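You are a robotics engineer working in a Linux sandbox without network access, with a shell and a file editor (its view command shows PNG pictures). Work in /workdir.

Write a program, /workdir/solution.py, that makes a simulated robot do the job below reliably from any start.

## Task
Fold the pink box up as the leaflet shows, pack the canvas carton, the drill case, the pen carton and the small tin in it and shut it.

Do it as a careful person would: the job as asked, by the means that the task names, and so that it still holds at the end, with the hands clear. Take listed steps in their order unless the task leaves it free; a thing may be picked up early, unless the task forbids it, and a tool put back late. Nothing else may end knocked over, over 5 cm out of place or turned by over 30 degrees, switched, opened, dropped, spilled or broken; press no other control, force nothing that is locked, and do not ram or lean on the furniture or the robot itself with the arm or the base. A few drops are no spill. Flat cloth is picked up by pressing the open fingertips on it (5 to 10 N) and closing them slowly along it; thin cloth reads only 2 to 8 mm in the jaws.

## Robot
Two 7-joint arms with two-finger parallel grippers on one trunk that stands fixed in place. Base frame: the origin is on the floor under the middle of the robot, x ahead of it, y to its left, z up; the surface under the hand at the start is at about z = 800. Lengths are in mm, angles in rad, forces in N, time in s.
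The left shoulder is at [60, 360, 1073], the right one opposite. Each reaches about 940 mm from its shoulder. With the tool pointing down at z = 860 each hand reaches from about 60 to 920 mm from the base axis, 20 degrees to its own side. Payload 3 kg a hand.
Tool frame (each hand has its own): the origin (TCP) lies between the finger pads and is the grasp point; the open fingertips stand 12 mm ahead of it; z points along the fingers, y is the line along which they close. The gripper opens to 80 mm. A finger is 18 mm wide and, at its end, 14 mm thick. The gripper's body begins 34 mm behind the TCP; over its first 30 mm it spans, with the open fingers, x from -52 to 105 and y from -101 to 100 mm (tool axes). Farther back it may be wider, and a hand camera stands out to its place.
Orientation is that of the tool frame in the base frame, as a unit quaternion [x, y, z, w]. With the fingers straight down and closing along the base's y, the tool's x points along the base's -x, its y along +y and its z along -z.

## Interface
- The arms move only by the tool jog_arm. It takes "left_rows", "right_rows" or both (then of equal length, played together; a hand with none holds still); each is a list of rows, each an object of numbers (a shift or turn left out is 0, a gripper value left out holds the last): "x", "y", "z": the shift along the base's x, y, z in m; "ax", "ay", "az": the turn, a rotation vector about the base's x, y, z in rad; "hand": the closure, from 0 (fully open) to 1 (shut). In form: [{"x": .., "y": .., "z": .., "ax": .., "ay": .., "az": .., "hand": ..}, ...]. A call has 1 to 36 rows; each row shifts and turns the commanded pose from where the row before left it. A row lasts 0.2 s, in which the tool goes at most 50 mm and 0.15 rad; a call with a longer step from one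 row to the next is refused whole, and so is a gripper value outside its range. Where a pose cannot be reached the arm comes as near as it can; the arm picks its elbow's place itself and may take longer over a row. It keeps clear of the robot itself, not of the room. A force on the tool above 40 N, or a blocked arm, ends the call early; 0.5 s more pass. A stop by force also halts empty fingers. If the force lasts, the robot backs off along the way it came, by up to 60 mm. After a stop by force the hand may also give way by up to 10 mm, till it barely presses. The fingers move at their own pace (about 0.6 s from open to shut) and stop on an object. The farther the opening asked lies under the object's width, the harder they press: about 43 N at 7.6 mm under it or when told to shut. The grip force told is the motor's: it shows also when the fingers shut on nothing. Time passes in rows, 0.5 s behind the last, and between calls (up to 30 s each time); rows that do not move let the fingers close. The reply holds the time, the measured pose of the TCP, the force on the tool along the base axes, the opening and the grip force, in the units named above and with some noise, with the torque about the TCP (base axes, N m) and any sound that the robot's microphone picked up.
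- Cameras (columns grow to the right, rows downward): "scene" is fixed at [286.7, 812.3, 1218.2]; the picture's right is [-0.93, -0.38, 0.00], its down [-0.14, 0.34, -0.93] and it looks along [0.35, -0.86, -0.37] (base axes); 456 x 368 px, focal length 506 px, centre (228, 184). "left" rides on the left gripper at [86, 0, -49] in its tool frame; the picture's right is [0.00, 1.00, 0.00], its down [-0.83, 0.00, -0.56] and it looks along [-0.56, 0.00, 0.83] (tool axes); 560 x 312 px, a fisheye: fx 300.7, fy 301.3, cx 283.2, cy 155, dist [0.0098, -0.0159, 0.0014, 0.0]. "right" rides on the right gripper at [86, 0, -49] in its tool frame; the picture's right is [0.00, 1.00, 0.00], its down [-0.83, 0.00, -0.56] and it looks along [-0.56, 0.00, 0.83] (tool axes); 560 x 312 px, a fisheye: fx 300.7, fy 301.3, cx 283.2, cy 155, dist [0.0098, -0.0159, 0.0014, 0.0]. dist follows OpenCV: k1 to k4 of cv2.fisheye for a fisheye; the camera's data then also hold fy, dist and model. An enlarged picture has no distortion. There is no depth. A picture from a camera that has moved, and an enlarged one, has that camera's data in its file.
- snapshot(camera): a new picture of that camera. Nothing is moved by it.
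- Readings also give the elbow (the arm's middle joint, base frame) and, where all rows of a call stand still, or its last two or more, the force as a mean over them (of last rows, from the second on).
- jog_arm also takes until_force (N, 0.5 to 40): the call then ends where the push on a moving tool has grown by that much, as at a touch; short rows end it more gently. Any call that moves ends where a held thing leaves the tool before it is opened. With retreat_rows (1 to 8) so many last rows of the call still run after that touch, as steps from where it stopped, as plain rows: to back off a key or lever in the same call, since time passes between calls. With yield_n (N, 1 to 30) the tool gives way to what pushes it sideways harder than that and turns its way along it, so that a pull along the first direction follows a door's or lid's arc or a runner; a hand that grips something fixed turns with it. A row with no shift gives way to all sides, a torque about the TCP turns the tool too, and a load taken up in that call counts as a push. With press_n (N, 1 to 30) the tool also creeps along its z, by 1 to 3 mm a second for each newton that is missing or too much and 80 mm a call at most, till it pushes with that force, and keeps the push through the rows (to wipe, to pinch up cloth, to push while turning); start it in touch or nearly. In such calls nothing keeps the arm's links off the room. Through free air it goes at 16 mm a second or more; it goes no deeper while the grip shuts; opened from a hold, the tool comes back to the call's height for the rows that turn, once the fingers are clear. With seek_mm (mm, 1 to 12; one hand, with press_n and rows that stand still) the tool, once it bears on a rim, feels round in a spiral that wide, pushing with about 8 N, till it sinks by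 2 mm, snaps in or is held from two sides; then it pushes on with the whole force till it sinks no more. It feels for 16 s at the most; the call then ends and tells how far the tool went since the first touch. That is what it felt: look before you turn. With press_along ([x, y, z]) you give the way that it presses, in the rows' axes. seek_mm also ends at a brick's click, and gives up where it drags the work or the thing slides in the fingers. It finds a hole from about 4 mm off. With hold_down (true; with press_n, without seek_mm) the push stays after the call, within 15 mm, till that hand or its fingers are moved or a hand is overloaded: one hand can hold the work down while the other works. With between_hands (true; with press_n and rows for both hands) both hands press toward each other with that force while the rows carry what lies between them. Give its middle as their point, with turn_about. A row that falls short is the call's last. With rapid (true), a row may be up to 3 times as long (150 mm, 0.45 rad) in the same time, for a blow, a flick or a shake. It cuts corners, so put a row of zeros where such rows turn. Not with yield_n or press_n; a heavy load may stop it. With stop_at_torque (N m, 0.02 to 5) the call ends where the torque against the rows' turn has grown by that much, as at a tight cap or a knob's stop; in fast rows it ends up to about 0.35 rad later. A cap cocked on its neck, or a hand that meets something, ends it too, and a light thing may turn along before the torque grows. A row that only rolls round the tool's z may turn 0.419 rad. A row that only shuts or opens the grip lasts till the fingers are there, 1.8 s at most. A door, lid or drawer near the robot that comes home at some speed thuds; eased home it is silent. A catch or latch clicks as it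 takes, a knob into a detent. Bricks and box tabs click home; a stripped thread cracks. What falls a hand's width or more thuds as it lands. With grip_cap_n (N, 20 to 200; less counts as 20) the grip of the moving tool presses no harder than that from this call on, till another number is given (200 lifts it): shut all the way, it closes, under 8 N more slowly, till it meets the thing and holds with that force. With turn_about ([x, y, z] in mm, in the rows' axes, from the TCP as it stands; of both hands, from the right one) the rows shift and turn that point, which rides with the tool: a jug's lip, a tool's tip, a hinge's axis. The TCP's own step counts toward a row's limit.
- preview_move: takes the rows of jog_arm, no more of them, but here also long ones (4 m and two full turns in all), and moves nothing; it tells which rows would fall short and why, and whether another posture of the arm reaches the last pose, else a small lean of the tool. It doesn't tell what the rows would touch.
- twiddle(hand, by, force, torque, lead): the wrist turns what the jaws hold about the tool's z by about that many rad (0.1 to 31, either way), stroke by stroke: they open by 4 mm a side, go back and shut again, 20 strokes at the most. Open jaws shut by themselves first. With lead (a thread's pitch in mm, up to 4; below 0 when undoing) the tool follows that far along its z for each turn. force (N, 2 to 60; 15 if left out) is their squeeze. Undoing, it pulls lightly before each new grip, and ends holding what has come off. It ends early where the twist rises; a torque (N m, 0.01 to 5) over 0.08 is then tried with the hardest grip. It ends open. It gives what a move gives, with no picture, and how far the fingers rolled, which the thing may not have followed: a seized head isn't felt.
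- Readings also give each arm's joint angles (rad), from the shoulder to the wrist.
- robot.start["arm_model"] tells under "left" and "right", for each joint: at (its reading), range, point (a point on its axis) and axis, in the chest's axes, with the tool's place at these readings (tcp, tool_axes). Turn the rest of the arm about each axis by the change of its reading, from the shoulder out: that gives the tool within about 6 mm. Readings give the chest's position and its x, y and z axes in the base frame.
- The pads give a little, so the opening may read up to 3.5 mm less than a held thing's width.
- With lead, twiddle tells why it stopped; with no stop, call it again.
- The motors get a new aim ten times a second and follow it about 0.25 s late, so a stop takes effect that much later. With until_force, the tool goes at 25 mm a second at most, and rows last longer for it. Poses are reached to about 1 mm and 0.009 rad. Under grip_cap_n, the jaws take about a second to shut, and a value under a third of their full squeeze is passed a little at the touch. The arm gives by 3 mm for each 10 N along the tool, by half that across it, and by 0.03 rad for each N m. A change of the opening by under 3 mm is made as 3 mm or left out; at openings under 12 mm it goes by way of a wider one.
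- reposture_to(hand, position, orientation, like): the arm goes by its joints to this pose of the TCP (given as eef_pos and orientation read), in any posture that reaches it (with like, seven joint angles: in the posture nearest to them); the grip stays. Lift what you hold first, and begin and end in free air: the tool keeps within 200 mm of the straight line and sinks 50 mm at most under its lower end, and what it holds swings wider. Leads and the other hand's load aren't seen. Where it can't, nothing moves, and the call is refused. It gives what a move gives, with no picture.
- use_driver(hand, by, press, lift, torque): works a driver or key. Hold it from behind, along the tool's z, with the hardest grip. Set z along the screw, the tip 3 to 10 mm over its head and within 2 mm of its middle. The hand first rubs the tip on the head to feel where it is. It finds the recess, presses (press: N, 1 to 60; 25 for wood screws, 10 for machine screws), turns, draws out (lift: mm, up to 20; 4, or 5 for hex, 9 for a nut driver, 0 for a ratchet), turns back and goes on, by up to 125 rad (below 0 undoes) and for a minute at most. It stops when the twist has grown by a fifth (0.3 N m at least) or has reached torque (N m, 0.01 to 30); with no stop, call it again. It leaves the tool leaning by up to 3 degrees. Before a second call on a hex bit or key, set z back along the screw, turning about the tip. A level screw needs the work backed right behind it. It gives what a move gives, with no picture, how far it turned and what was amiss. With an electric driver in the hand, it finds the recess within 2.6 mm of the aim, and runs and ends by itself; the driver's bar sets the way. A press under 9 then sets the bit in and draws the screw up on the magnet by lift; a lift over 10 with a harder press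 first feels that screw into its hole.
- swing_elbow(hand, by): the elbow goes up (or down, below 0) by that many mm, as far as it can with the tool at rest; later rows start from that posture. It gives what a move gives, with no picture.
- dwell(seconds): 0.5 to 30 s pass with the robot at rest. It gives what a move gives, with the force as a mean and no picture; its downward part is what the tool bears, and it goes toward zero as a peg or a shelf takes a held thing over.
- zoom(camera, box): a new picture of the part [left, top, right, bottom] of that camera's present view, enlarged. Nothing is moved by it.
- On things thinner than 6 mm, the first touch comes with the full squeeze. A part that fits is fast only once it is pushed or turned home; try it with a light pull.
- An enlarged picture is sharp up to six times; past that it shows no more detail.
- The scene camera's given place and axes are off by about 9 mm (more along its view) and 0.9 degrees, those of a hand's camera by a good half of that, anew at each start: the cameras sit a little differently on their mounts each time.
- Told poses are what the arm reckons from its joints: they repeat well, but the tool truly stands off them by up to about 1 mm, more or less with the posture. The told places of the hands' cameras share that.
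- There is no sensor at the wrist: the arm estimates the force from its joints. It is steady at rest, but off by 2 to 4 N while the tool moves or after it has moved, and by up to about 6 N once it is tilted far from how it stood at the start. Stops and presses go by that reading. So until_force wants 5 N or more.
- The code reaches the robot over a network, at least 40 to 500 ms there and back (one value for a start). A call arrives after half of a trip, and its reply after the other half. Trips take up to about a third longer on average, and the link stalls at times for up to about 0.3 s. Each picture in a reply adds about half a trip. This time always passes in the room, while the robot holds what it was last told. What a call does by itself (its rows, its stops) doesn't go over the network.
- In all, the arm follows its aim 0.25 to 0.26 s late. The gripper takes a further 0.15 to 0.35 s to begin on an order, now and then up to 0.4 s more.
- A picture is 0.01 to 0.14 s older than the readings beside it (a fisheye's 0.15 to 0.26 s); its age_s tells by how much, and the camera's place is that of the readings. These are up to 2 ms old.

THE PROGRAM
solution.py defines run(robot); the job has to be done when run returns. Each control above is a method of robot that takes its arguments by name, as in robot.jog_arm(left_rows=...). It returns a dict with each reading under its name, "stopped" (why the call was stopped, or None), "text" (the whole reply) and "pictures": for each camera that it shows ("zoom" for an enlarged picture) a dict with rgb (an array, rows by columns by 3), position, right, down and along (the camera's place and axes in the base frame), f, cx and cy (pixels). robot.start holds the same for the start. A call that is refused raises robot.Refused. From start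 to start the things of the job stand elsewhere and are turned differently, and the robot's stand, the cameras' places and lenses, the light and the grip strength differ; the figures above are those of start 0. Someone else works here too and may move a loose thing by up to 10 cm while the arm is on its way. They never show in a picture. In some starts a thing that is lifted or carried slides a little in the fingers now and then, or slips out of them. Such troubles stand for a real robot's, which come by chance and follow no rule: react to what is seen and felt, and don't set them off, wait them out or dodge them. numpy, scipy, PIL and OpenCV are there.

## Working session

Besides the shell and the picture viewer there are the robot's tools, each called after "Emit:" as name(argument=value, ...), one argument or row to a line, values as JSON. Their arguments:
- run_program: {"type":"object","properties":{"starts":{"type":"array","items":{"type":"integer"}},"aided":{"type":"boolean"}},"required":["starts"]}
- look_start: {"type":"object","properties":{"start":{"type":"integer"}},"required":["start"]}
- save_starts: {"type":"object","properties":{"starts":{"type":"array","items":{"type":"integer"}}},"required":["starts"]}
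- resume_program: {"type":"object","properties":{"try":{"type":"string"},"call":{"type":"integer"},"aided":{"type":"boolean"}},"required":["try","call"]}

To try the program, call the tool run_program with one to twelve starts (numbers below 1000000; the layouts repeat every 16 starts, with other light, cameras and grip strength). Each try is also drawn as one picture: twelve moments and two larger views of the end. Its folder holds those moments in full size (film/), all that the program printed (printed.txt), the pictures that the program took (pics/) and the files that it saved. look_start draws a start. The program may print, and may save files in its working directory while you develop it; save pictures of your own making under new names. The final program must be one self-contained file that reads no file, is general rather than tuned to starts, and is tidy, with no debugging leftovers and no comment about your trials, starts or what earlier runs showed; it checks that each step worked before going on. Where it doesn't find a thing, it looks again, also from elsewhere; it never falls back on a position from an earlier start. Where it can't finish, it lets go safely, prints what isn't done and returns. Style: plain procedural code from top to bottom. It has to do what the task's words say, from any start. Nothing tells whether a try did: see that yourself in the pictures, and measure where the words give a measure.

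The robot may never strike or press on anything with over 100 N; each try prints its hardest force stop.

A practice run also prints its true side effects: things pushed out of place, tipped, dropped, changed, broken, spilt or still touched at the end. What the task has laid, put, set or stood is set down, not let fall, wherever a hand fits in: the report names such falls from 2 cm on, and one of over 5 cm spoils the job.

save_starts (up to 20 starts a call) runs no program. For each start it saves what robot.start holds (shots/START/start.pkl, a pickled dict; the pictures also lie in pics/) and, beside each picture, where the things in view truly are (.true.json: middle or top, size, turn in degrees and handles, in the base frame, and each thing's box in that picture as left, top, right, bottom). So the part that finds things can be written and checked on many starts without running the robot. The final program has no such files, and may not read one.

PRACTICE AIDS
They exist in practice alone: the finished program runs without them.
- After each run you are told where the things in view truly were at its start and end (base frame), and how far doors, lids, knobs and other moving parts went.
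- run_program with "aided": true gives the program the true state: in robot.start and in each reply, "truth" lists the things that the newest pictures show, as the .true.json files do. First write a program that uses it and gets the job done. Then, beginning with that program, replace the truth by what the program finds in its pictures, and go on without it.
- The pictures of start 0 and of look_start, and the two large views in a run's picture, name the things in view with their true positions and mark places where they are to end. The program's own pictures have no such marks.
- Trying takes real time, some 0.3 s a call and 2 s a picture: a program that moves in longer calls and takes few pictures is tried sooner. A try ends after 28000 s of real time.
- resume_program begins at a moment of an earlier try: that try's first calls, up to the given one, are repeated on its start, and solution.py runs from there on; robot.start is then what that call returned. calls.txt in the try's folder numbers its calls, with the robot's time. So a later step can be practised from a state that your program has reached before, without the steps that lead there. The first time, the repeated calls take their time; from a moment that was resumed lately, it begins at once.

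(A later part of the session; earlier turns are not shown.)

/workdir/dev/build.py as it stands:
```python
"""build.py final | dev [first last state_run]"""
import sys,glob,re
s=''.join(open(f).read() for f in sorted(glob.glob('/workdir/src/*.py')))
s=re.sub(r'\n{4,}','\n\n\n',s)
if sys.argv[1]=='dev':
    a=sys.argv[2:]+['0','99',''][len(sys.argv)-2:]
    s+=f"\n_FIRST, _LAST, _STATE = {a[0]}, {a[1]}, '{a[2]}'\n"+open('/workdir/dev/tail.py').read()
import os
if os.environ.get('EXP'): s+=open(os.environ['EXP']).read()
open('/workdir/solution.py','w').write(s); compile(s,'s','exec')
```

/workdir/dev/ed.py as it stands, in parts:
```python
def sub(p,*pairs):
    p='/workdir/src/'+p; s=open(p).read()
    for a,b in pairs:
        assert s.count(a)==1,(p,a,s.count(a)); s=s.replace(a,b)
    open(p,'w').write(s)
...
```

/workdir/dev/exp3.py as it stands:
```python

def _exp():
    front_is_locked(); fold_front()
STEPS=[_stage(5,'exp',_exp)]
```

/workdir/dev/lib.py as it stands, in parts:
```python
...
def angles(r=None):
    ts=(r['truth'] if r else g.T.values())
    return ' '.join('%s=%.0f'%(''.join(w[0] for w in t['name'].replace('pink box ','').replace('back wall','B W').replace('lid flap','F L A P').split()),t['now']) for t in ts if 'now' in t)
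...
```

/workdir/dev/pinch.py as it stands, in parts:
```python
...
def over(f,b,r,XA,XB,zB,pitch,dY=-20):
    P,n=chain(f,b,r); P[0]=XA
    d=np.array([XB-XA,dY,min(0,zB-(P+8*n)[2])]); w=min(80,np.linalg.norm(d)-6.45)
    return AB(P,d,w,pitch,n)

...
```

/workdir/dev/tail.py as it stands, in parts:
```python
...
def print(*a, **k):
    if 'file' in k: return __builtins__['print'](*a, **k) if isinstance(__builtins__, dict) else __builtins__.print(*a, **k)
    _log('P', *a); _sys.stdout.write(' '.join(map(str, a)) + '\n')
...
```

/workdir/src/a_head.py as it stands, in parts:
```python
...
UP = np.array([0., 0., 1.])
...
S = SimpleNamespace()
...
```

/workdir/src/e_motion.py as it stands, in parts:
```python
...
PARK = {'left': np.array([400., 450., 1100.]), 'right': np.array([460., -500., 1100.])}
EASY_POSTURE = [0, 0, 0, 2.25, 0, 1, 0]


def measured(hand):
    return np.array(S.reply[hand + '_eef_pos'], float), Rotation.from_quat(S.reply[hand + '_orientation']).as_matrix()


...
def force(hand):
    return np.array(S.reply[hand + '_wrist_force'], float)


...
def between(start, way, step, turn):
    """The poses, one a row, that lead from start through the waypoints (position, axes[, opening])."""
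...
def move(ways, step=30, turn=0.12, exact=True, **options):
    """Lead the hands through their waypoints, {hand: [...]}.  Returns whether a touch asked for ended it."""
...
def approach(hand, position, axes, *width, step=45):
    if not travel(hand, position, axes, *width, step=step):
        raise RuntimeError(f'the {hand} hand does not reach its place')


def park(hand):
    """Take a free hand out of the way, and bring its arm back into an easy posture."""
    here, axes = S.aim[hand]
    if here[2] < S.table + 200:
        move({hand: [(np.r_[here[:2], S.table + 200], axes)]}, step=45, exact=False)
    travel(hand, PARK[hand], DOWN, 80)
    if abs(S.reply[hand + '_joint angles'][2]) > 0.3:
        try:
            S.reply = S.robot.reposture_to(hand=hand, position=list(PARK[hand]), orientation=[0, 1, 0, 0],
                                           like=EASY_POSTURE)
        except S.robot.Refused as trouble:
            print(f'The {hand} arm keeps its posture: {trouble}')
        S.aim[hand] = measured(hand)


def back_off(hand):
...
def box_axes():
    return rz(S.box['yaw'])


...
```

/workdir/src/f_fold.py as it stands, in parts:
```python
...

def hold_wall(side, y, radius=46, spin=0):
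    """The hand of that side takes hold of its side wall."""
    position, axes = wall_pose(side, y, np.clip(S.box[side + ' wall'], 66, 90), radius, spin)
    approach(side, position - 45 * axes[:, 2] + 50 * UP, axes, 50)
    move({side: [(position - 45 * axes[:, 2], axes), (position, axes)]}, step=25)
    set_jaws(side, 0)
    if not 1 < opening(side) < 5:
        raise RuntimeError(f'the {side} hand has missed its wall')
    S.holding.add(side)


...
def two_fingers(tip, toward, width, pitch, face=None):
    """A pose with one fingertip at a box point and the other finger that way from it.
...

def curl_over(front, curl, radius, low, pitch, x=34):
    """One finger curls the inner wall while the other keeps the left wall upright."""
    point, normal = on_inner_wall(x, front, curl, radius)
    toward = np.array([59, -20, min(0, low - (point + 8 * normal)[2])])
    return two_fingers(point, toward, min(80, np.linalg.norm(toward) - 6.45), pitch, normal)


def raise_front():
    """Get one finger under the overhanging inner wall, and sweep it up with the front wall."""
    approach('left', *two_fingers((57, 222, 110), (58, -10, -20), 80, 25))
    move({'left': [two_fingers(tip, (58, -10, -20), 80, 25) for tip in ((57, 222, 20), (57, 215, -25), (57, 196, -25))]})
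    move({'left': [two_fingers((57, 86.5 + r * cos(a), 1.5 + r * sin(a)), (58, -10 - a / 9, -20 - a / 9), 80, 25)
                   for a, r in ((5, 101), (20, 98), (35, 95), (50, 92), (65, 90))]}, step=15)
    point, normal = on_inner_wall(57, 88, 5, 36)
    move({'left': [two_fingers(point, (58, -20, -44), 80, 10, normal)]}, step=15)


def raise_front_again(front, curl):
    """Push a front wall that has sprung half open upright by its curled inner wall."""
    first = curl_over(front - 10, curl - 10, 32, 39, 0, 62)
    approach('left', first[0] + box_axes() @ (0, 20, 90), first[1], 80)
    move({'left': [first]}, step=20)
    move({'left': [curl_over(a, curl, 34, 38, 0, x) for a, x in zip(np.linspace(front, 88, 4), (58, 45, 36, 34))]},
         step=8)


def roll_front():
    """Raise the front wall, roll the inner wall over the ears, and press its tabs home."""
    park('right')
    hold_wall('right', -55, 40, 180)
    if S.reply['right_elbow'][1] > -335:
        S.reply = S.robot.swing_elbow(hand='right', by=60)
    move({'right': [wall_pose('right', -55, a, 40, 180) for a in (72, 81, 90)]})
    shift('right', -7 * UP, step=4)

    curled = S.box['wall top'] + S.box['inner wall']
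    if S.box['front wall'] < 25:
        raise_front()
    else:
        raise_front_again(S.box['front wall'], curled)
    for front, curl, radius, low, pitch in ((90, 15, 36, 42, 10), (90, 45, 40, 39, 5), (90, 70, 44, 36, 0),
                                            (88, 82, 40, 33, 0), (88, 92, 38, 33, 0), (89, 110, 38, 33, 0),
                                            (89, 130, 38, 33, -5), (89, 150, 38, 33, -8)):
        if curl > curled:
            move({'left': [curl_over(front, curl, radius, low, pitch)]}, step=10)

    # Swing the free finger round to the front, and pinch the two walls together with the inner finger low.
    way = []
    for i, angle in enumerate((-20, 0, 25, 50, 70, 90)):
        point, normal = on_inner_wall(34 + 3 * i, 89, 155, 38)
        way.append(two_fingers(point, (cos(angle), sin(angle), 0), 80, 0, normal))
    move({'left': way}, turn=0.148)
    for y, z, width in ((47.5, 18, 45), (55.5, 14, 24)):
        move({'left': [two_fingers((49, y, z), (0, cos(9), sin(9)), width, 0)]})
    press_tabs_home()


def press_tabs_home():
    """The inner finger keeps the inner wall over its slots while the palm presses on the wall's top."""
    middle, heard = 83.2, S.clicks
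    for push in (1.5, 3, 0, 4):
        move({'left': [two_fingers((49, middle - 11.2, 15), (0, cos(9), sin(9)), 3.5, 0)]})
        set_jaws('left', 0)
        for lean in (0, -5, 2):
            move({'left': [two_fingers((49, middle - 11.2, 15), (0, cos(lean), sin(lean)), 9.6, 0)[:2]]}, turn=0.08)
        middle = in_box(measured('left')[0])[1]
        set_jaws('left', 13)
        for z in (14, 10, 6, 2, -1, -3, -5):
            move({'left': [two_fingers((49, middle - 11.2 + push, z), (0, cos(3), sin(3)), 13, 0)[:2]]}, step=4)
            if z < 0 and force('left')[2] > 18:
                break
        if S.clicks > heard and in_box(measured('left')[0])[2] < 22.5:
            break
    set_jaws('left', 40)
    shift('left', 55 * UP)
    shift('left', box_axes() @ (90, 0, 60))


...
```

```bash
cd /workdir && cat > /tmp/e.py <<'E'
import sys; sys.path.insert(0,'/workdir/dev')
from ed import *
sub('src/e_motion.py',
('''def park(hand):
''','''def take_posture(hand, like):
    """With the hand where it is, bring the arm into the posture nearest to these joint angles."""
    position, axes = S.aim[hand]
    try:
        S.reply = S.robot.reposture_to(hand=hand, position=position.tolist(), like=like,
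                                       orientation=Rotation.from_matrix(axes).as_quat().tolist())
    except S.robot.Refused as trouble:
        print(f'The {hand} arm keeps its posture: {trouble}')
    S.aim[hand] = measured(hand)


def park(hand):
'''),
('''        try:
            S.reply = S.robot.reposture_to(hand=hand, position=list(PARK[hand]), orientation=[0, 1, 0, 0],
                                           like=EASY_POSTURE)
        except S.robot.Refused as trouble:
            print(f'The {hand} arm keeps its posture: {trouble}')
        S.aim[hand] = measured(hand)
''','''        take_posture(hand, EASY_POSTURE)
'''),
('''EASY_POSTURE = [0, 0, 0, 2.25, 0, 1, 0]
''','''EASY_POSTURE = [0, 0, 0, 2.25, 0, 1, 0]
RIGHT_ELBOW_OUT = [-1.6, 0.5, 1.4, 2.5, -0.2, 0.45, -2.75]
'''))
sub('src/f_fold.py',
('def hold_wall(side, y, radius=46, spin=0):','def hold_wall(side, y, radius=46, spin=0, posture=None):'),
('''    approach(side, position - 45 * axes[:, 2] + 50 * UP, axes, 50)
''','''    approach(side, position - 45 * axes[:, 2] + 50 * UP, axes, 50)
    if posture:
        take_posture(side, posture)
'''),
('''    hold_wall('right', -55, 40, 180)
    if S.reply['right_elbow'][1] > -335:
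        S.reply = S.robot.swing_elbow(hand='right', by=60)
''','''    hold_wall('right', -55, 40, 180, RIGHT_ELBOW_OUT)
'''),
('def curl_over(front, curl, radius, low, pitch, x=34):','def curl_over(front, curl, radius, low, pitch, x=34, behind=20):'),
('np.array([59, -20, min(0,','np.array([59, -behind, min(0,'),
('''    move({'left': way}, turn=0.148)
''','''    move({'left': way}, turn=0.148)
    if force('left')[2] > 18:
        raise RuntimeError('an ear props the inner wall')
'''))
between('src/f_fold.py','def raise_front_again','def roll_front','''def raise_front_again(front, curl):
    """With the front wall sprung half open: set the left wall upright, then push on the curled inner wall."""
    wide, close = (curl_over(front - 4, curl - 4, 32, 39, 0, x, 48) for x in (62, 35))
    approach('left', wide[0] + box_axes() @ (0, 20, 90), wide[1], 80)
    move({'left': [wide, close]}, step=15)
    move({'left': [curl_over(a, curl, 34, 38, 0, 34, behind)
                   for a, behind in zip(np.linspace(front, 88, 4), (45, 37, 28, 20))]}, step=8)


''')
E
cat dev/ed.py; python /tmp/e.py && sed -n '/^def raise_front_again/,/^def press_tabs/p' src/f_fold.py && EXP=dev/exp3.py python dev/build.py dev 5 5 tmp8; ls runs/tmp8
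```

```text
def sub(p,*pairs):
    p='/workdir/src/'+p; s=open(p).read()
    for a,b in pairs:
        assert s.count(a)==1,(p,a,s.count(a)); s=s.replace(a,b)
    open(p,'w').write(s)
def between(p,a,b,new):
    p='/workdir/src/'+p; s=open(p).read(); i=s.index(a); j=s.index(b,i) if b else len(s)
    open(p,'w').write(s[:i]+new+s[j:])
state5.pklTraceback (most recent call last):
  File "/tmp/e.py", line 3, in <module>
    sub('src/e_motion.py',
    ~~~^^^^^^^^^^^^^^^^^^^
    ('''def park(hand):
    ^^^^^^^^^^^^^^^^^^^
    ...<23 lines>...
    RIGHT_ELBOW_OUT = [-1.6, 0.5, 1.4, 2.5, -0.2, 0.45, -2.75]
    ^^^^^^^^^^^^^^^^^^^^^^^^^^^^^^^^^^^^^^^^^^^^^^^^^^^^^^^^^^
    '''))
    ^^^^^
  File "/workdir/dev/ed.py", line 2, in sub
    p='/workdir/src/'+p; s=open(p).read()
                           ~~~~^^^
FileNotFoundError: [Errno 2] No such file or directory: '/workdir/src/src/e_motion.py'
```

```bash
cd /workdir && sed -i "s#'src/#'#g" /tmp/e.py && python /tmp/e.py && sed -n '/^def raise_front_again/,/^def roll_front/p' src/f_fold.py && EXP=dev/exp3.py python dev/build.py dev 5 5 tmp8
```

```text
def raise_front_again(front, curl):
    """With the front wall sprung half open: set the left wall upright, then push on the curled inner wall."""
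    wide, close = (curl_over(front - 4, curl - 4, 32, 39, 0, x, 48) for x in (62, 35))
    approach('left', wide[0] + box_axes() @ (0, 20, 90), wide[1], 80)
    move({'left': [wide, close]}, step=15)
    move({'left': [curl_over(a, curl, 34, 38, 0, 34, behind)
                   for a, behind in zip(np.linspace(front, 88, 4), (45, 37, 28, 20))]}, step=8)


def roll_front():
```

Emit:
resume_program(
  try="055_start8",
  call=199,
  aided=true,
)

```text
start 8: the program ran to its end; ended at 477 s after 77 calls; force stops 2, the hardest at 40 N; side effects: none; picture: runs/057_start8/film.png
truly, at the start (base frame, mm): pink box middle [688.0, -333.0, 801.0], turned 147.0 degrees; canvas carton middle [631.0, 258.0, 810.0], turned 152.0 degrees; pink box inside top [687.0, -334.0, 803.0], turned 147.0 degrees; drill case middle [645.0, -43.0, 810.0], turned 134.0 degrees; pen carton middle [576.0, 110.0, 809.0], turned -86.0 degrees; small tin middle [651.0, 65.0, 809.0], turned -171.0 degrees; pink box right side middle [589.0, -268.0, 801.0], turned to 0.0 degrees (shut 90.0, open 0.0); pink box right back ear middle [527.0, -362.0, 801.0], turned to 0.0 degrees (shut 90.0, open 0.0); pink box right front ear middle [651.0, -174.0, 801.0], turned to -0.0 degrees (shut 90.0, open 0.0); leaflet middle [831.0, 106.0, 933.0], turned -85.0 degrees; pink box back wall middle [626.0, -428.0, 801.0], turned to -0.0 degrees (shut 90.0, open 0.0); pink box front wall middle [750.0, -238.0, 801.0], turned to -0.0 degrees (shut 90.0, open 0.0); pink box right lid wing middle [475.0, -462.0, 801.0], turned to 0.0 degrees (shut 90.0, open 0.0); pink box wall top middle [766.0, -213.0, 801.0], turned to -0.0 degrees (shut 90.0, open 0.0); pink box inner wall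 middle [782.0, -188.0, 801.0], turned to -0.0 degrees (shut 90.0, open 0.0); pink box lid middle [567.0, -518.0, 801.0], turned to -0.0 degrees (shut 90.0, open 0.0)
truly, at the end (base frame, mm): pink box middle [580.0, -268.0, 802.0], turned -122.0 degrees; canvas carton middle [631.0, 258.0, 810.0], turned 152.0 degrees; pink box inside top [582.0, -269.0, 803.0], turned -122.0 degrees; drill case middle [645.0, -43.0, 810.0], turned 134.0 degrees; pen carton middle [576.0, 110.0, 809.0], turned -86.0 degrees; small tin middle [651.0, 65.0, 809.0], turned -171.0 degrees; pink box right side middle [527.0, -355.0, 826.0], turned to 65.2 degrees (shut 90.0, open 0.0); pink box right back ear middle [612.0, -377.0, 838.0], turned to 88.9 degrees (shut 90.0, open 0.0); pink box right front ear middle [469.0, -289.0, 838.0], turned to 88.7 degrees (shut 90.0, open 0.0); pink box inner wall middle [498.0, -217.0, 864.0], turned to 42.1 degrees (shut 90.0, open 0.0); pink box wall top middle [479.0, -205.0, 846.0], turned to 53.0 degrees (shut 90.0, open 0.0); pink box right lid wing middle [715.0, -477.0, 802.0], turned to 0.5 degrees (shut 90.0, open 0.0); pink box front wall middle [492.0, -214.0, 822.0], turned to 50.6 degrees (shut 90.0, open 0.0); pink box back wall middle [677.0, -327.0, 802.0], turned to -0.0 degrees (shut 90.0, open 0.0); pink box left back ear middle [692.0, -247.0, 838.0], turned to 87.5 degrees (shut 90.0, open 0.0); pink box left front ear middle [549.0, -159.0, 838.0], turned to 88.6 degrees (shut 90.0, open 0.0)
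truly, parts that move: pink box right side turns from 90 (shut) to 0 (open) degrees: 0 at the start, 0 to 91.2 on the way, 65.2 at the end; pink box right back ear turns from 90 (shut) to 0 (open) degrees: 0 at the start, 0 to 88.9 on the way, 88.9 at the end; pink box right front ear turns from 90 (shut) to 0 (open) degrees: -0 at the start, -0 to 92.2 on the way, 88.7 at the end; pink box back wall turns from 90 (shut) to 0 (open) degrees: -0 at the start, -0 to 0.1 on the way, -0 at the end; pink box front wall turns from 90 (shut) to 0 (open) degrees: -0 at the start, -0 to 79.6 on the way, 50.6 at the end; pink box right lid wing turns from 90 (shut) to 0 (open) degrees: 0 at the start, 0 to 0.5 on the way, 0.5 at the end; pink box wall top turns from 90 (shut) to 0 (open) degrees: -0 at the start, -0 to 87.6 on the way, 53 at the end; pink box inner wall turns from 90 (shut) to 0 (open) degrees: -0 at the start, -0 to 79.5 on the way, 42.1 at the end
roll the front wall: stopped in row 2 (left hand): the force on the tool passed its limit at 40 N (the readings are from after the stop); the commanded pose is now the measured one
roll the front wall: an ear props the inner wall
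roll the front wall: stopped in row 9 (left hand): the force on the tool passed its limit at 40 N (the readings are from after the stop); the commanded pose is now the measured one
Stopped: could not roll the front wall.  Not done: exp.
```

```bash
cd /workdir && grep -v "travel\|release_wall\|park\|back_off" runs/057_start8/log.txt | cut -c1-230 | head -60; ls runs/057_start8/film
```

```text
== 5 exp call 199
@ 202 r box 568.9,-269.7,59.7 cov 0.98 err -0.1,-1.7,-0.3 FW=50(51) iw=14(13) lw=66(65) lfe=90(85) rw=66(65)
@ 205 r box 568.6,-269.4,59.8 cov 0.98 err -0.4,-1.4,-0.2 lfe=90(85)
# 208 take_posture<hold_wall  r [-126.3  -54.8  129.2] F [1.1 1.2 2.1] w 49.8 J [-1.69 0.50 1.46 2.50 -0.23 0.48 -2.69]
# 209 hold_wall<roll_front  r [-107.5  -54.6   38.1] F [0.6 0.9 1.5] w 49.8 J [-1.26 0.61 1.00 2.47 -0.35 0.26 -2.65]
# 210 hold_wall<roll_front  r [-107.6  -54.6   38.5] F [1.5 0.9 2.1] w 2.8 J [-1.26 0.61 1.01 2.47 -0.35 0.26 -2.65]
# 211 roll_front<fold_front  r [-92.2 -55.3  42.1] F [ 0.  -1.3  1. ] w 2.8 J [-0.80 0.41 0.72 2.34 -0.52 0.55 -2.29]
# 212 roll_front<fold_front  r [-90.9 -55.7  42.1] F [-4.6 -1.6 19.4] w 2.8 J [-0.80 0.41 0.72 2.34 -0.52 0.55 -2.28]
# 214 raise_front_again<roll_front  l [72.2 94.2 80.6] F [-7.3 12.8 30.4] w 75.1 J [0.49 0.81 0.36 1.42 0.11 1.12 -0.49]
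! 215 raise_front_again<roll_front  l [74.5 88.4 83.9] F [0.7 2.3 6.2] w 76.8 J [0.48 0.82 0.37 1.38 0.13 1.15 -0.47] stopped in row 2 (left hand): the force on the tool passed its limit at 40 N (the readings are from after the st
P roll the front wall: stopped in row 2 (left hand): the force on the tool passed its limit at 40 N (the readings are from after the stop); the commanded pose is now the measured one
@ 223 r box 572.9,-269.3,59.1 cov 0.98 err -1.1,-0.3,0.1 FW=50(51) iw=13(13) lw=66(65) rw=66(65)
# 227 take_posture<hold_wall  r [-126.3  -54.8  129.1] F [0.1 0.8 1.1] w 49.8 J [-1.68 0.51 1.45 2.50 -0.23 0.47 -2.68]
# 228 hold_wall<roll_front  r [-107.5  -54.9   37.7] F [1.5 1.  1.9] w 49.8 J [-1.24 0.60 0.99 2.47 -0.35 0.24 -2.63]
# 229 hold_wall<roll_front  r [-107.5  -54.8   38. ] F [1.6 2.  2.9] w 2.8 J [-1.24 0.60 0.99 2.47 -0.35 0.24 -2.63]
# 230 roll_front<fold_front  r [-92.5 -54.9  41.5] F [0.1 1.6 3. ] w 2.8 J [-0.78 0.41 0.70 2.33 -0.52 0.55 -2.26]
# 231 roll_front<fold_front  r [-91.2 -55.8  41.6] F [-3.2  2.7 18.2] w 2.8 J [-0.78 0.41 0.70 2.33 -0.53 0.55 -2.26]
# 233 raise_front_again<roll_front  l [72.3 94.  66.7] F [1.9 4.6 1.5] w 77.0 J [0.50 0.86 0.35 1.35 0.13 1.16 -0.53]
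# 234 raise_front_again<roll_front  l [73.  47.1 65.6] F [1.9 4.3 1.5] w 68.2 J [0.46 0.98 0.36 1.19 0.29 1.13 -0.32]
# 235 roll_front<fold_front  l [73.  34.  65.6] F [-0.4  5.7  3.3] w 68.2 J [0.47 1.06 0.37 1.06 0.29 1.21 -0.31]
# 236 roll_front<fold_front  l [72.8 35.  59.3] F [2.8 3.3 5.8] w 68.3 J [0.48 1.04 0.35 1.09 0.27 1.17 -0.31]
# 237 roll_front<fold_front  l [72.8 35.8 54.6] F [2.6 3.9 6. ] w 64.3 J [0.51 1.01 0.32 1.13 0.23 1.12 -0.28]
# 238 roll_front<fold_front  l [70.7 34.5 55.6] F [-0.9  5.3 13.3] w 60.3 J [0.59 0.98 0.25 1.15 0.14 1.08 -0.20]
# 239 roll_front<fold_front  l [68.4 34.6 58.3] F [ 2.9  2.9 18.1] w 57.3 J [0.69 1.01 0.16 1.05 0.03 1.19 -0.10]
# 240 roll_front<fold_front  l [66.2 37.1 59.8] F [ 6.1  0.1 22.7] w 56.3 J [0.77 1.02 0.09 1.00 -0.07 1.24 -0.01]
# 241 roll_front<fold_front  l [49.6 98.5 55.4] F [ 8.9  0.5 20.9] w 80.0 J [1.08 0.73 -0.25 1.61 0.23 0.79 1.77]
P roll the front wall: an ear props the inner wall
@ 251 r box 575.5,-268.1,58.9 cov 0.97 err -1.5,-1.1,-0.1 FW=50(51) iw=45(43) lw=66(64) lfe=90(85) rw=66(65)
# 255 take_posture<hold_wall  r [-126.8  -53.4  129.1] F [0.3 1.5 0.1] w 49.8 J [-1.68 0.51 1.45 2.50 -0.22 0.46 -2.69]
# 256 hold_wall<roll_front  r [-108.1  -54.4   38. ] F [1.  0.6 0.9] w 49.8 J [-1.24 0.61 0.99 2.46 -0.34 0.25 -2.63]
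# 257 hold_wall<roll_front  r [-107.9  -54.5   38.3] F [0.6 2.1 3.5] w 2.8 J [-1.23 0.60 0.99 2.46 -0.34 0.26 -2.63]
# 258 roll_front<fold_front  r [-92.6 -55.3  41.8] F [-0.6 -0.4  2.3] w 2.8 J [-0.78 0.42 0.70 2.32 -0.52 0.55 -2.27]
# 259 roll_front<fold_front  r [-91.6 -55.6  41.5] F [-4.1 -1.1 19.1] w 2.8 J [-0.77 0.42 0.70 2.32 -0.52 0.55 -2.26]
! 261 raise_front_again<roll_front  l [72.2 73.6 79.7] F [2.3 1.  5. ] w 75.0 J [0.49 0.87 0.38 1.30 -0.00 1.14 -0.45] stopped in row 9 (left hand): the force on the tool passed its limit at 40 N (the readings are from after the s
P roll the front wall: stopped in row 9 (left hand): the force on the tool passed its limit at 40 N (the readings are from after the stop); the commanded pose is now the measured one
@ 269 r box 579.7,-268.7,58.5 cov 1.00 err -0.3,-0.7,0.5 FW=50(51) iw=41(42) lw=66(65) rw=66(65)
P Stopped: could not roll the front wall.  Not done: exp.
== end call 276
00_323s.png
01_343s.png
02_343s.png
03_364s.png
04_383s.png
05_405s.png
06_405s.png
07_426s.png
08_449s.png
09_474s.png
10_474s.png
11_477s.png
```

View /workdir/runs/057_start8/film.png

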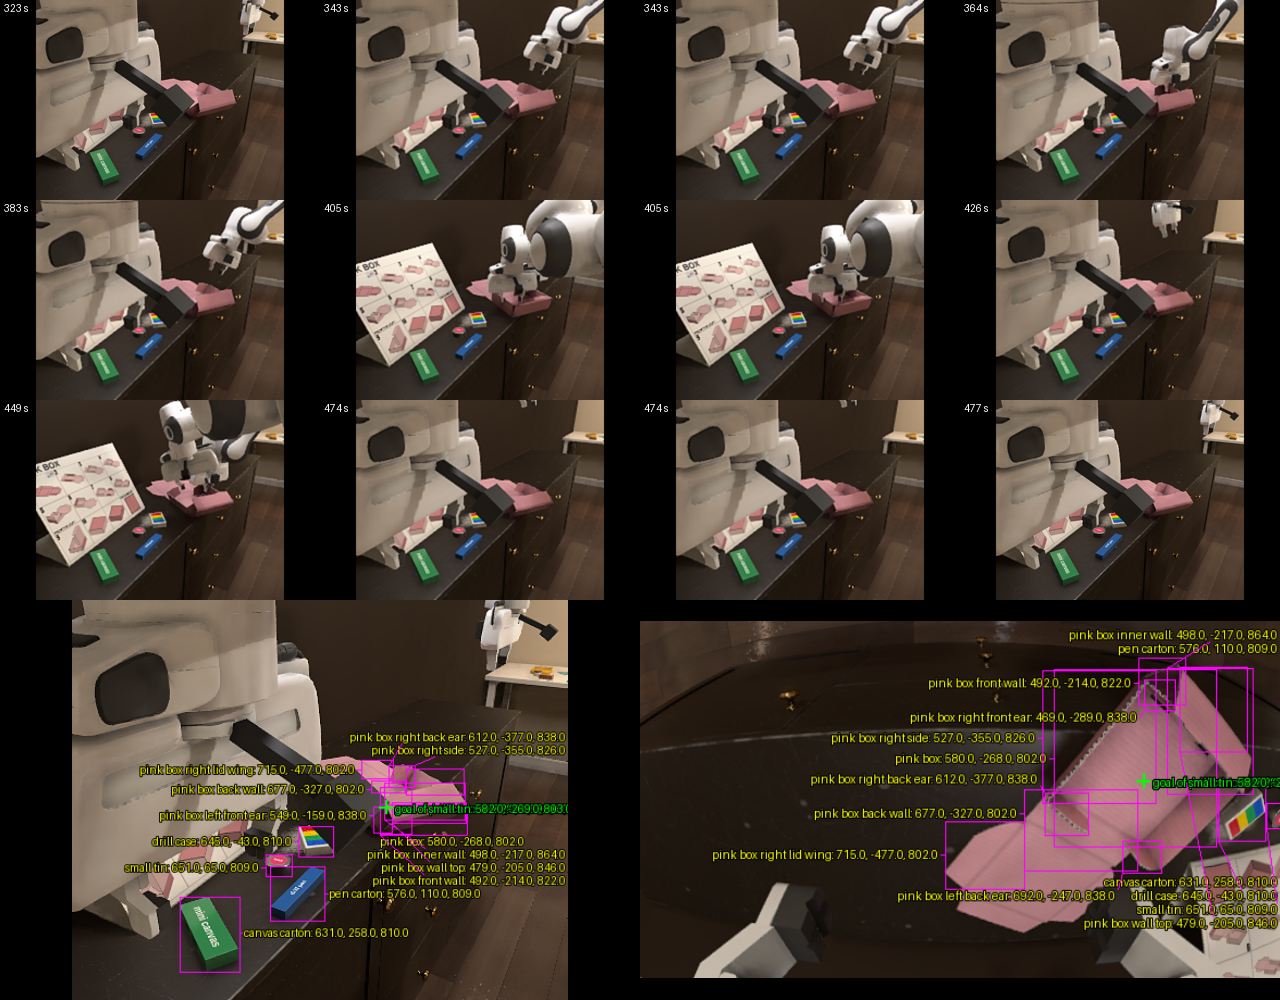

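```bash
cd /workdir && cat > /tmp/e.py <<'E'
import sys; sys.path.insert(0,'/workdir/dev')
from ed import *
between('f_fold.py','def raise_front_again','def roll_front','''def raise_front_again(front, curl):
    """With the front wall sprung half open: set the left wall upright, then push just above the wall's top."""
    wide, close = (curl_over(front - 4, curl - 4, 12, 39, 0, x, 54) for x in (72, 35))
    approach('left', wide[0] + box_axes() @ (0, 10, 90), wide[1], 80)
    move({'left': [wide, close]}, step=15)
    move({'left': [curl_over(a, curl + 15, 12, 38, 0, 34, behind)
                   for a, behind in zip(np.linspace(front, 96, 5), (50, 43, 35, 27, 20))]}, step=8)
    move({'left': [curl_over(94, max(curl + 15, 105), 16, 33, 0), curl_over(91, 120, 28, 33, -3)]}, step=6)


''')
sub('f_fold.py',('''    curled = S.box['wall top'] + S.box['inner wall']
    if S.box['front wall'] < 25:
        raise_front()
    else:
        raise_front_again(S.box['front wall'], curled)
    for front, curl, radius, low, pitch in ((90, 15, 36, 42, 10), (90, 45, 40, 39, 5), (90, 70, 44, 36, 0),
                                            (88, 82, 40, 33, 0), (88, 92, 38, 33, 0), (89, 110, 38, 33, 0),
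                                            (89, 130, 38, 33, -5), (89, 150, 38, 33, -8)):
        if curl > curled:
            move({'left': [curl_over(front, curl, radius, low, pitch)]}, step=10)
''','''    if S.box['front wall'] < 25:
        raise_front()
    else:
        raise_front_again(S.box['front wall'], S.box['wall top'] + S.box['inner wall'])
    for curl, pitch in ((130, -5), (150, -8)):
        move({'left': [curl_over(89, curl, 38, 33, pitch)]}, step=10)
'''),
('''    move({'left': [two_fingers(point, (58, -20, -44), 80, 10, normal)]}, step=15)
''','''    move({'left': [two_fingers(point, (58, -20, -44), 80, 10, normal)]}, step=15)
    for step in ((90, 15, 36, 42, 10), (90, 45, 40, 39, 5), (90, 70, 44, 36, 0),
                 (88, 82, 40, 33, 0), (88, 92, 38, 33, 0), (89, 110, 38, 33, 0)):
        move({'left': [curl_over(*step)]}, step=10)
'''),
('"""Get one finger under the overhanging inner wall, and sweep it up with the front wall."""','"""Get one finger under the overhanging inner wall, sweep it up with the front wall and curl it over."""'))
E
python /tmp/e.py && EXP=dev/exp3.py python dev/build.py dev 5 5 tmp8
```

```text
(no output)
```

Emit:
resume_program(
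  try="055_start8",
  call=199,
  aided=true,
)

```text
start 8: the program ran to its end; ended at 428 s after 76 calls; force stops 0; side effects: none; picture: runs/058_start8/film.png
truly, at the start (base frame, mm): pink box middle [688.0, -333.0, 801.0], turned 147.0 degrees; canvas carton middle [631.0, 258.0, 810.0], turned 152.0 degrees; pink box inside top [687.0, -334.0, 803.0], turned 147.0 degrees; drill case middle [645.0, -43.0, 810.0], turned 134.0 degrees; pen carton middle [576.0, 110.0, 809.0], turned -86.0 degrees; small tin middle [651.0, 65.0, 809.0], turned -171.0 degrees; pink box right side middle [589.0, -268.0, 801.0], turned to 0.0 degrees (shut 90.0, open 0.0); pink box right back ear middle [527.0, -362.0, 801.0], turned to 0.0 degrees (shut 90.0, open 0.0); pink box right front ear middle [651.0, -174.0, 801.0], turned to -0.0 degrees (shut 90.0, open 0.0); leaflet middle [831.0, 106.0, 933.0], turned -85.0 degrees; pink box back wall middle [626.0, -428.0, 801.0], turned to -0.0 degrees (shut 90.0, open 0.0); pink box front wall middle [750.0, -238.0, 801.0], turned to -0.0 degrees (shut 90.0, open 0.0); pink box right lid wing middle [475.0, -462.0, 801.0], turned to 0.0 degrees (shut 90.0, open 0.0); pink box wall top middle [766.0, -213.0, 801.0], turned to -0.0 degrees (shut 90.0, open 0.0); pink box inner wall middle [782.0, -188.0, 801.0], turned to -0.0 degrees (shut 90.0, open 0.0); pink box lid middle [567.0, -518.0, 801.0], turned to -0.0 degrees (shut 90.0, open 0.0)
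truly, at the end (base frame, mm): pink box middle [569.0, -270.0, 802.0], turned -120.0 degrees; canvas carton middle [631.0, 258.0, 810.0], turned 152.0 degrees; pink box inside top [571.0, -270.0, 803.0], turned -120.0 degrees; drill case middle [645.0, -43.0, 810.0], turned 134.0 degrees; pen carton middle [576.0, 110.0, 809.0], turned -86.0 degrees; small tin middle [651.0, 65.0, 809.0], turned -171.0 degrees; pink box wall top middle [497.0, -228.0, 855.0], turned to 89.5 degrees (shut 90.0, open 0.0); pink box right side middle [523.0, -349.0, 828.0], turned to 89.7 degrees (shut 90.0, open 0.0); pink box right back ear middle [611.0, -365.0, 828.0], turned to 88.9 degrees (shut 90.0, open 0.0); pink box inner wall middle [501.0, -230.0, 828.0], turned to 89.7 degrees (shut 90.0, open 0.0); pink box front wall middle [494.0, -226.0, 828.0], turned to 89.5 degrees (shut 90.0, open 0.0); pink box left back ear middle [674.0, -258.0, 828.0], turned to 87.5 degrees (shut 90.0, open 0.0); pink box left side middle [616.0, -190.0, 828.0], turned to 89.2 degrees (shut 90.0, open 0.0); pink box left front ear middle [529.0, -174.0, 828.0], turned to 89.6 degrees (shut 90.0, open 0.0); pink box back wall middle [667.0, -326.0, 802.0], turned to -0.0 degrees (shut 90.0, open 0.0); pink box lid middle [761.0, -381.0, 801.0], turned to 0.0 degrees (shut 90.0, open 0.0)
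truly, parts that move: pink box right side turns from 90 (shut) to 0 (open) degrees: 0 at the start, 0 to 90.9 on the way, 89.7 at the end; pink box right back ear turns from 90 (shut) to 0 (open) degrees: 0 at the start, 0 to 88.9 on the way, 88.9 at the end; pink box right front ear turns from 90 (shut) to 0 (open) degrees: -0 at the start, -0 to 91.1 on the way, 89.6 at the end; pink box back wall turns from 90 (shut) to 0 (open) degrees: -0 at the start, -0.2 to 0.9 on the way, -0 at the end; pink box front wall turns from 90 (shut) to 0 (open) degrees: -0 at the start, -0 to 90.5 on the way, 89.5 at the end; pink box right lid wing turns from 90 (shut) to 0 (open) degrees: 0 at the start, 0 to 0.5 on the way, 0.5 at the end; pink box wall top turns from 90 (shut) to 0 (open) degrees: -0 at the start, -0 to 99.2 on the way, 89.5 at the end; pink box inner wall turns from 90 (shut) to 0 (open) degrees: -0 at the start, -0 to 109.5 on the way, 89.7 at the end
The box is folded, packed and shut.
```

```bash
cd /workdir && grep -v "travel\|release_wall\|park\|back_off\|hold_wall" runs/058_start8/log.txt | cut -c1-200 | head -60
```

```text
== 5 exp call 199
@ 202 r box 568.9,-270.0,59.8 cov 0.97 err -0.1,-2.0,-0.2 FW=50(51) iw=13(13) lw=65(65) lfe=90(85) rw=67(65)
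@ 205 r box 568.7,-269.7,59.8 cov 0.96 err -0.3,-1.7,-0.2 lfe=90(85)
# 211 roll_front<fold_front  r [-92.  -55.9  42. ] F [-0.2 -0.6  2.2] w 2.8 J [-0.80 0.41 0.72 2.33 -0.53 0.55 -2.28]
# 212 roll_front<fold_front  r [-91.9 -55.5  42. ] F [-4.4  0.4 16.1] w 2.8 J [-0.80 0.41 0.72 2.33 -0.53 0.55 -2.27]
# 214 raise_front_again<roll_front  l [ 70.2 101.2  60.4] F [-0.3  7.5  4.3] w 75.2 J [0.51 0.77 0.38 1.53 -0.12 0.96 -0.39]
# 215 raise_front_again<roll_front  l [71.1 56.9 57.6] F [0.3 3.4 4.3] w 61.8 J [0.45 0.91 0.41 1.34 0.11 0.99 -0.20]
# 216 raise_front_again<roll_front  l [69.9 45.3 53.7] F [0.4 2.5 7.6] w 59.2 J [0.54 0.96 0.34 1.20 0.01 1.09 -0.11]
# 217 roll_front<fold_front  l [68.3 39.3 51.3] F [0.5 1.  8.7] w 56.4 J [0.63 0.99 0.26 1.12 -0.08 1.15 -0.04]
# 218 roll_front<fold_front  l [66.  42.5 53.1] F [ 0.   3.5 14.1] w 56.1 J [0.71 1.00 0.19 1.07 -0.16 1.21 0.04]
# 219 roll_front<fold_front  l [ 48.5 105.9  45.3] F [4.6 0.8 3.8] w 80.0 J [1.00 0.72 -0.14 1.62 0.13 0.80 1.85]
# 220 roll_front<fold_front  l [48.6 74.2 36.5] F [ 2.8 -1.3  5. ] w 45.2 J [0.93 0.93 -0.12 1.24 0.15 1.14 1.83]
# 221 roll_front<fold_front  l [50.5 73.9 31.1] F [-1.6  6.1  6.8] w 25.0 J [0.93 0.93 -0.12 1.24 0.15 1.12 1.82]
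# 222 press_tabs_home<roll_front  l [50.  79.7 31.3] F [-3.3  8.1 11.7] w 11.1 J [0.94 0.91 -0.12 1.28 0.15 1.10 1.82]
# 223 press_tabs_home<roll_front  l [49.9 79.6 31.2] F [-2.5  7.5 10.6] w 11.1 J [0.94 0.91 -0.12 1.28 0.15 1.10 1.82]
# 224 press_tabs_home<roll_front  l [48.7 83.2 30.4] F [ 2.8 -0.5  5.3] w 9.2 J [0.98 0.81 -0.14 1.49 0.13 0.85 1.84]
# 225 press_tabs_home<roll_front  l [48.8 84.1 30.5] F [ 6.  -5.1  6.5] w 9.7 J [1.00 0.79 -0.15 1.56 0.12 0.74 1.86]
# 226 press_tabs_home<roll_front  l [49.1 83.8 30.2] F [0.1 1.5 5.1] w 9.3 J [0.97 0.83 -0.13 1.46 0.14 0.89 1.84]
# 227 press_tabs_home<roll_front  l [49.  84.2 30.3] F [ 0.7 -0.7  0.3] w 13.4 J [0.97 0.82 -0.13 1.47 0.14 0.88 1.84]
# 228 press_tabs_home<roll_front  l [48.8 85.7 29.6] F [ 2.9 -2.6  3.1] w 13.7 J [0.97 0.83 -0.13 1.44 0.14 0.92 1.83]
! 229 press_tabs_home<roll_front  l [49.3 85.7 24.7] F [ 2.1 -1.2  3.4] w 13.7 J [0.96 0.84 -0.13 1.44 0.14 0.92 1.83] heard: click, click
# 230 press_tabs_home<roll_front  l [49.2 85.3 24. ] F [ 0.5  3.1 10.2] w 13.4 J [0.96 0.84 -0.13 1.44 0.14 0.92 1.83]
# 231 press_tabs_home<roll_front  l [49.2 84.7 23.8] F [ 0.6  2.9 15. ] w 13.4 J [0.96 0.84 -0.13 1.44 0.14 0.91 1.83]
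# 232 press_tabs_home<roll_front  l [49.5 84.3 23.3] F [-0.5  3.4 19.8] w 13.3 J [0.96 0.85 -0.13 1.44 0.14 0.91 1.83]
# 233 press_tabs_home<roll_front  l [51.  80.4 26.5] F [-1.9  5.7 -0.9] w 10.7 J [0.94 0.91 -0.12 1.29 0.15 1.08 1.82]
# 234 press_tabs_home<roll_front  l [51.  80.3 26.6] F [-1.5  4.8 -1.4] w 10.7 J [0.94 0.91 -0.12 1.30 0.15 1.08 1.82]
# 235 press_tabs_home<roll_front  l [49.2 84.  26.8] F [ 4.7 -2.8 -1.1] w 9.4 J [0.98 0.82 -0.14 1.49 0.13 0.85 1.84]
# 236 press_tabs_home<roll_front  l [48.7 85.1 26.7] F [ 4.6 -4.6  0.2] w 9.9 J [1.00 0.79 -0.15 1.56 0.12 0.74 1.86]
# 237 press_tabs_home<roll_front  l [49.6 84.  28. ] F [ 1.7 -0.4 -0.1] w 9.4 J [0.97 0.83 -0.13 1.47 0.14 0.88 1.84]
# 238 press_tabs_home<roll_front  l [49.2 83.6 28.7] F [ 0.9 -1.5  1.7] w 13.4 J [0.97 0.83 -0.13 1.45 0.14 0.90 1.83]
# 239 press_tabs_home<roll_front  l [47.9 87.  27.9] F [ 4.4 -5.   0.6] w 14.0 J [0.97 0.83 -0.13 1.46 0.14 0.91 1.83]
# 240 press_tabs_home<roll_front  l [48.5 87.2 25.6] F [ 4.9 -4.5  4.1] w 13.9 J [0.97 0.83 -0.13 1.46 0.14 0.90 1.83]
# 241 press_tabs_home<roll_front  l [49.1 86.9 23.3] F [ 2.6 -2.1  6.7] w 13.5 J [0.97 0.84 -0.13 1.46 0.14 0.90 1.83]
# 242 press_tabs_home<roll_front  l [49.1 86.4 23.2] F [ 2.6 -0.7 14.3] w 13.5 J [0.97 0.84 -0.13 1.46 0.14 0.89 1.83]
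# 243 press_tabs_home<roll_front  l [48.9 85.6 22.7] F [ 2.  -0.3 18.9] w 13.4 J [0.97 0.84 -0.13 1.46 0.14 0.89 1.84]
# 244 press_tabs_home<roll_front  l [50.6 80.3 26.5] F [-1.7  5.3 -1.8] w 10.7 J [0.94 0.91 -0.12 1.29 0.14 1.09 1.83]
# 245 press_tabs_home<roll_front  l [50.6 80.3 26.5] F [-1.8  5.6 -1.3] w 10.7 J [0.94 0.91 -0.12 1.29 0.14 1.09 1.83]
# 246 press_tabs_home<roll_front  l [49.  84.1 26.2] F [ 3.3 -3.  -1.5] w 9.3 J [0.98 0.82 -0.14 1.49 0.13 0.85 1.85]
# 247 press_tabs_home<roll_front  l [48.7 85.6 25.5] F [ 5.3 -4.9 -0.6] w 9.8 J [1.00 0.79 -0.15 1.56 0.12 0.73 1.86]
# 248 press_tabs_home<roll_front  l [49.8 84.2 28. ] F [ 2.3 -1.2 -1.2] w 9.3 J [0.97 0.83 -0.13 1.47 0.13 0.88 1.84]
# 249 press_tabs_home<roll_front  l [49.8 84.1 28.3] F [ 1.  -0.5  0.5] w 13.4 J [0.96 0.83 -0.13 1.45 0.14 0.90 1.83]
# 250 press_tabs_home<roll_front  l [48.6 85.3 27.6] F [ 2.6 -3.   1.5] w 13.7 J [0.96 0.84 -0.12 1.44 0.14 0.92 1.83]
# 251 press_tabs_home<roll_front  l [49.  85.3 23.6] F [ 1.8 -1.2  2.9] w 13.5 J [0.96 0.84 -0.12 1.44 0.14 0.91 1.83]
# 252 press_tabs_home<roll_front  l [48.8 85.  23.2] F [0.2 0.7 7.7] w 13.4 J [0.96 0.85 -0.12 1.44 0.14 0.91 1.83]
# 253 press_tabs_home<roll_front  l [49.  84.1 23.1] F [ 0.   0.7 14.2] w 13.3 J [0.96 0.85 -0.12 1.44 0.14 0.90 1.83]
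# 254 press_tabs_home<roll_front  l [49.1 83.8 22.8] F [-2.5  3.1 19. ] w 13.3 J [0.96 0.85 -0.13 1.44 0.14 0.90 1.83]
# 255 press_tabs_home<roll_front  l [49.9 80.5 26.6] F [-1.8  3.3  1.8] w 10.9 J [0.93 0.91 -0.11 1.29 0.15 1.09 1.82]
# 256 press_tabs_home<roll_front  l [49.9 80.4 26.7] F [-1.7  3.4  1.8] w 10.9 J [0.93 0.91 -0.11 1.29 0.15 1.09 1.82]
# 257 press_tabs_home<roll_front  l [48.7 84.6 26.3] F [ 2.8 -3.2  1.4] w 9.4 J [0.98 0.82 -0.13 1.49 0.13 0.84 1.84]
# 258 press_tabs_home<roll_front  l [48.4 85.3 26.2] F [ 2.6 -3.5  0.9] w 10.0 J [1.00 0.79 -0.15 1.57 0.12 0.72 1.86]
# 259 press_tabs_home<roll_front  l [49.1 83.9 28.3] F [ 0.2 -0.3 -0.3] w 9.4 J [0.97 0.83 -0.13 1.46 0.13 0.89 1.84]
# 260 press_tabs_home<roll_front  l [49.2 84.2 28.4] F [-0.2  0.8  1.6] w 13.4 J [0.97 0.83 -0.13 1.46 0.13 0.89 1.84]
# 261 press_tabs_home<roll_front  l [48.  87.7 28.2] F [ 3.5 -4.5  2.2] w 14.2 J [0.97 0.83 -0.12 1.46 0.14 0.90 1.84]
# 262 press_tabs_home<roll_front  l [48.6 87.4 26. ] F [ 4.5 -2.6  5.7] w 14.0 J [0.97 0.83 -0.12 1.47 0.14 0.90 1.84]
# 263 press_tabs_home<roll_front  l [49.4 87.5 23.4] F [ 5.1 -1.8  7.2] w 13.8 J [0.96 0.83 -0.12 1.46 0.14 0.89 1.84]
# 264 press_tabs_home<roll_front  l [49.4 86.6 23.2] F [ 3.3  2.4 14.6] w 13.5 J [0.97 0.84 -0.13 1.46 0.14 0.89 1.84]
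# 265 press_tabs_home<roll_front  l [49.5 86.2 22.9] F [ 0.9  3.9 20. ] w 13.5 J [0.97 0.84 -0.13 1.46 0.14 0.88 1.84]
# 266 press_tabs_home<roll_front  l [49.6 86.3 23.1] F [2.4 0.7 5.4] w 39.6 J [0.97 0.83 -0.13 1.47 0.13 0.88 1.84]
# 267 press_tabs_home<roll_front  l [49.2 90.1 66.6] F [0.6 0.6 0.5] w 39.6 J [0.97 0.76 -0.13 1.47 0.13 0.97 1.84]
# 268 press_tabs_home<roll_front  l [139.2  89.4 127.9] F [ 0.1 -1.7  2.1] w 39.6 J [0.88 0.59 -0.16 1.59 0.12 1.02 1.72]
```

```bash
cd /workdir && sed -i 's/\[2\] < 22.5:/[2] < 24.5:/' src/f_fold.py
rm -rf dev/src_058; cp -r src dev/src_058; python dev/build.py dev
```

```text
(no output)
```

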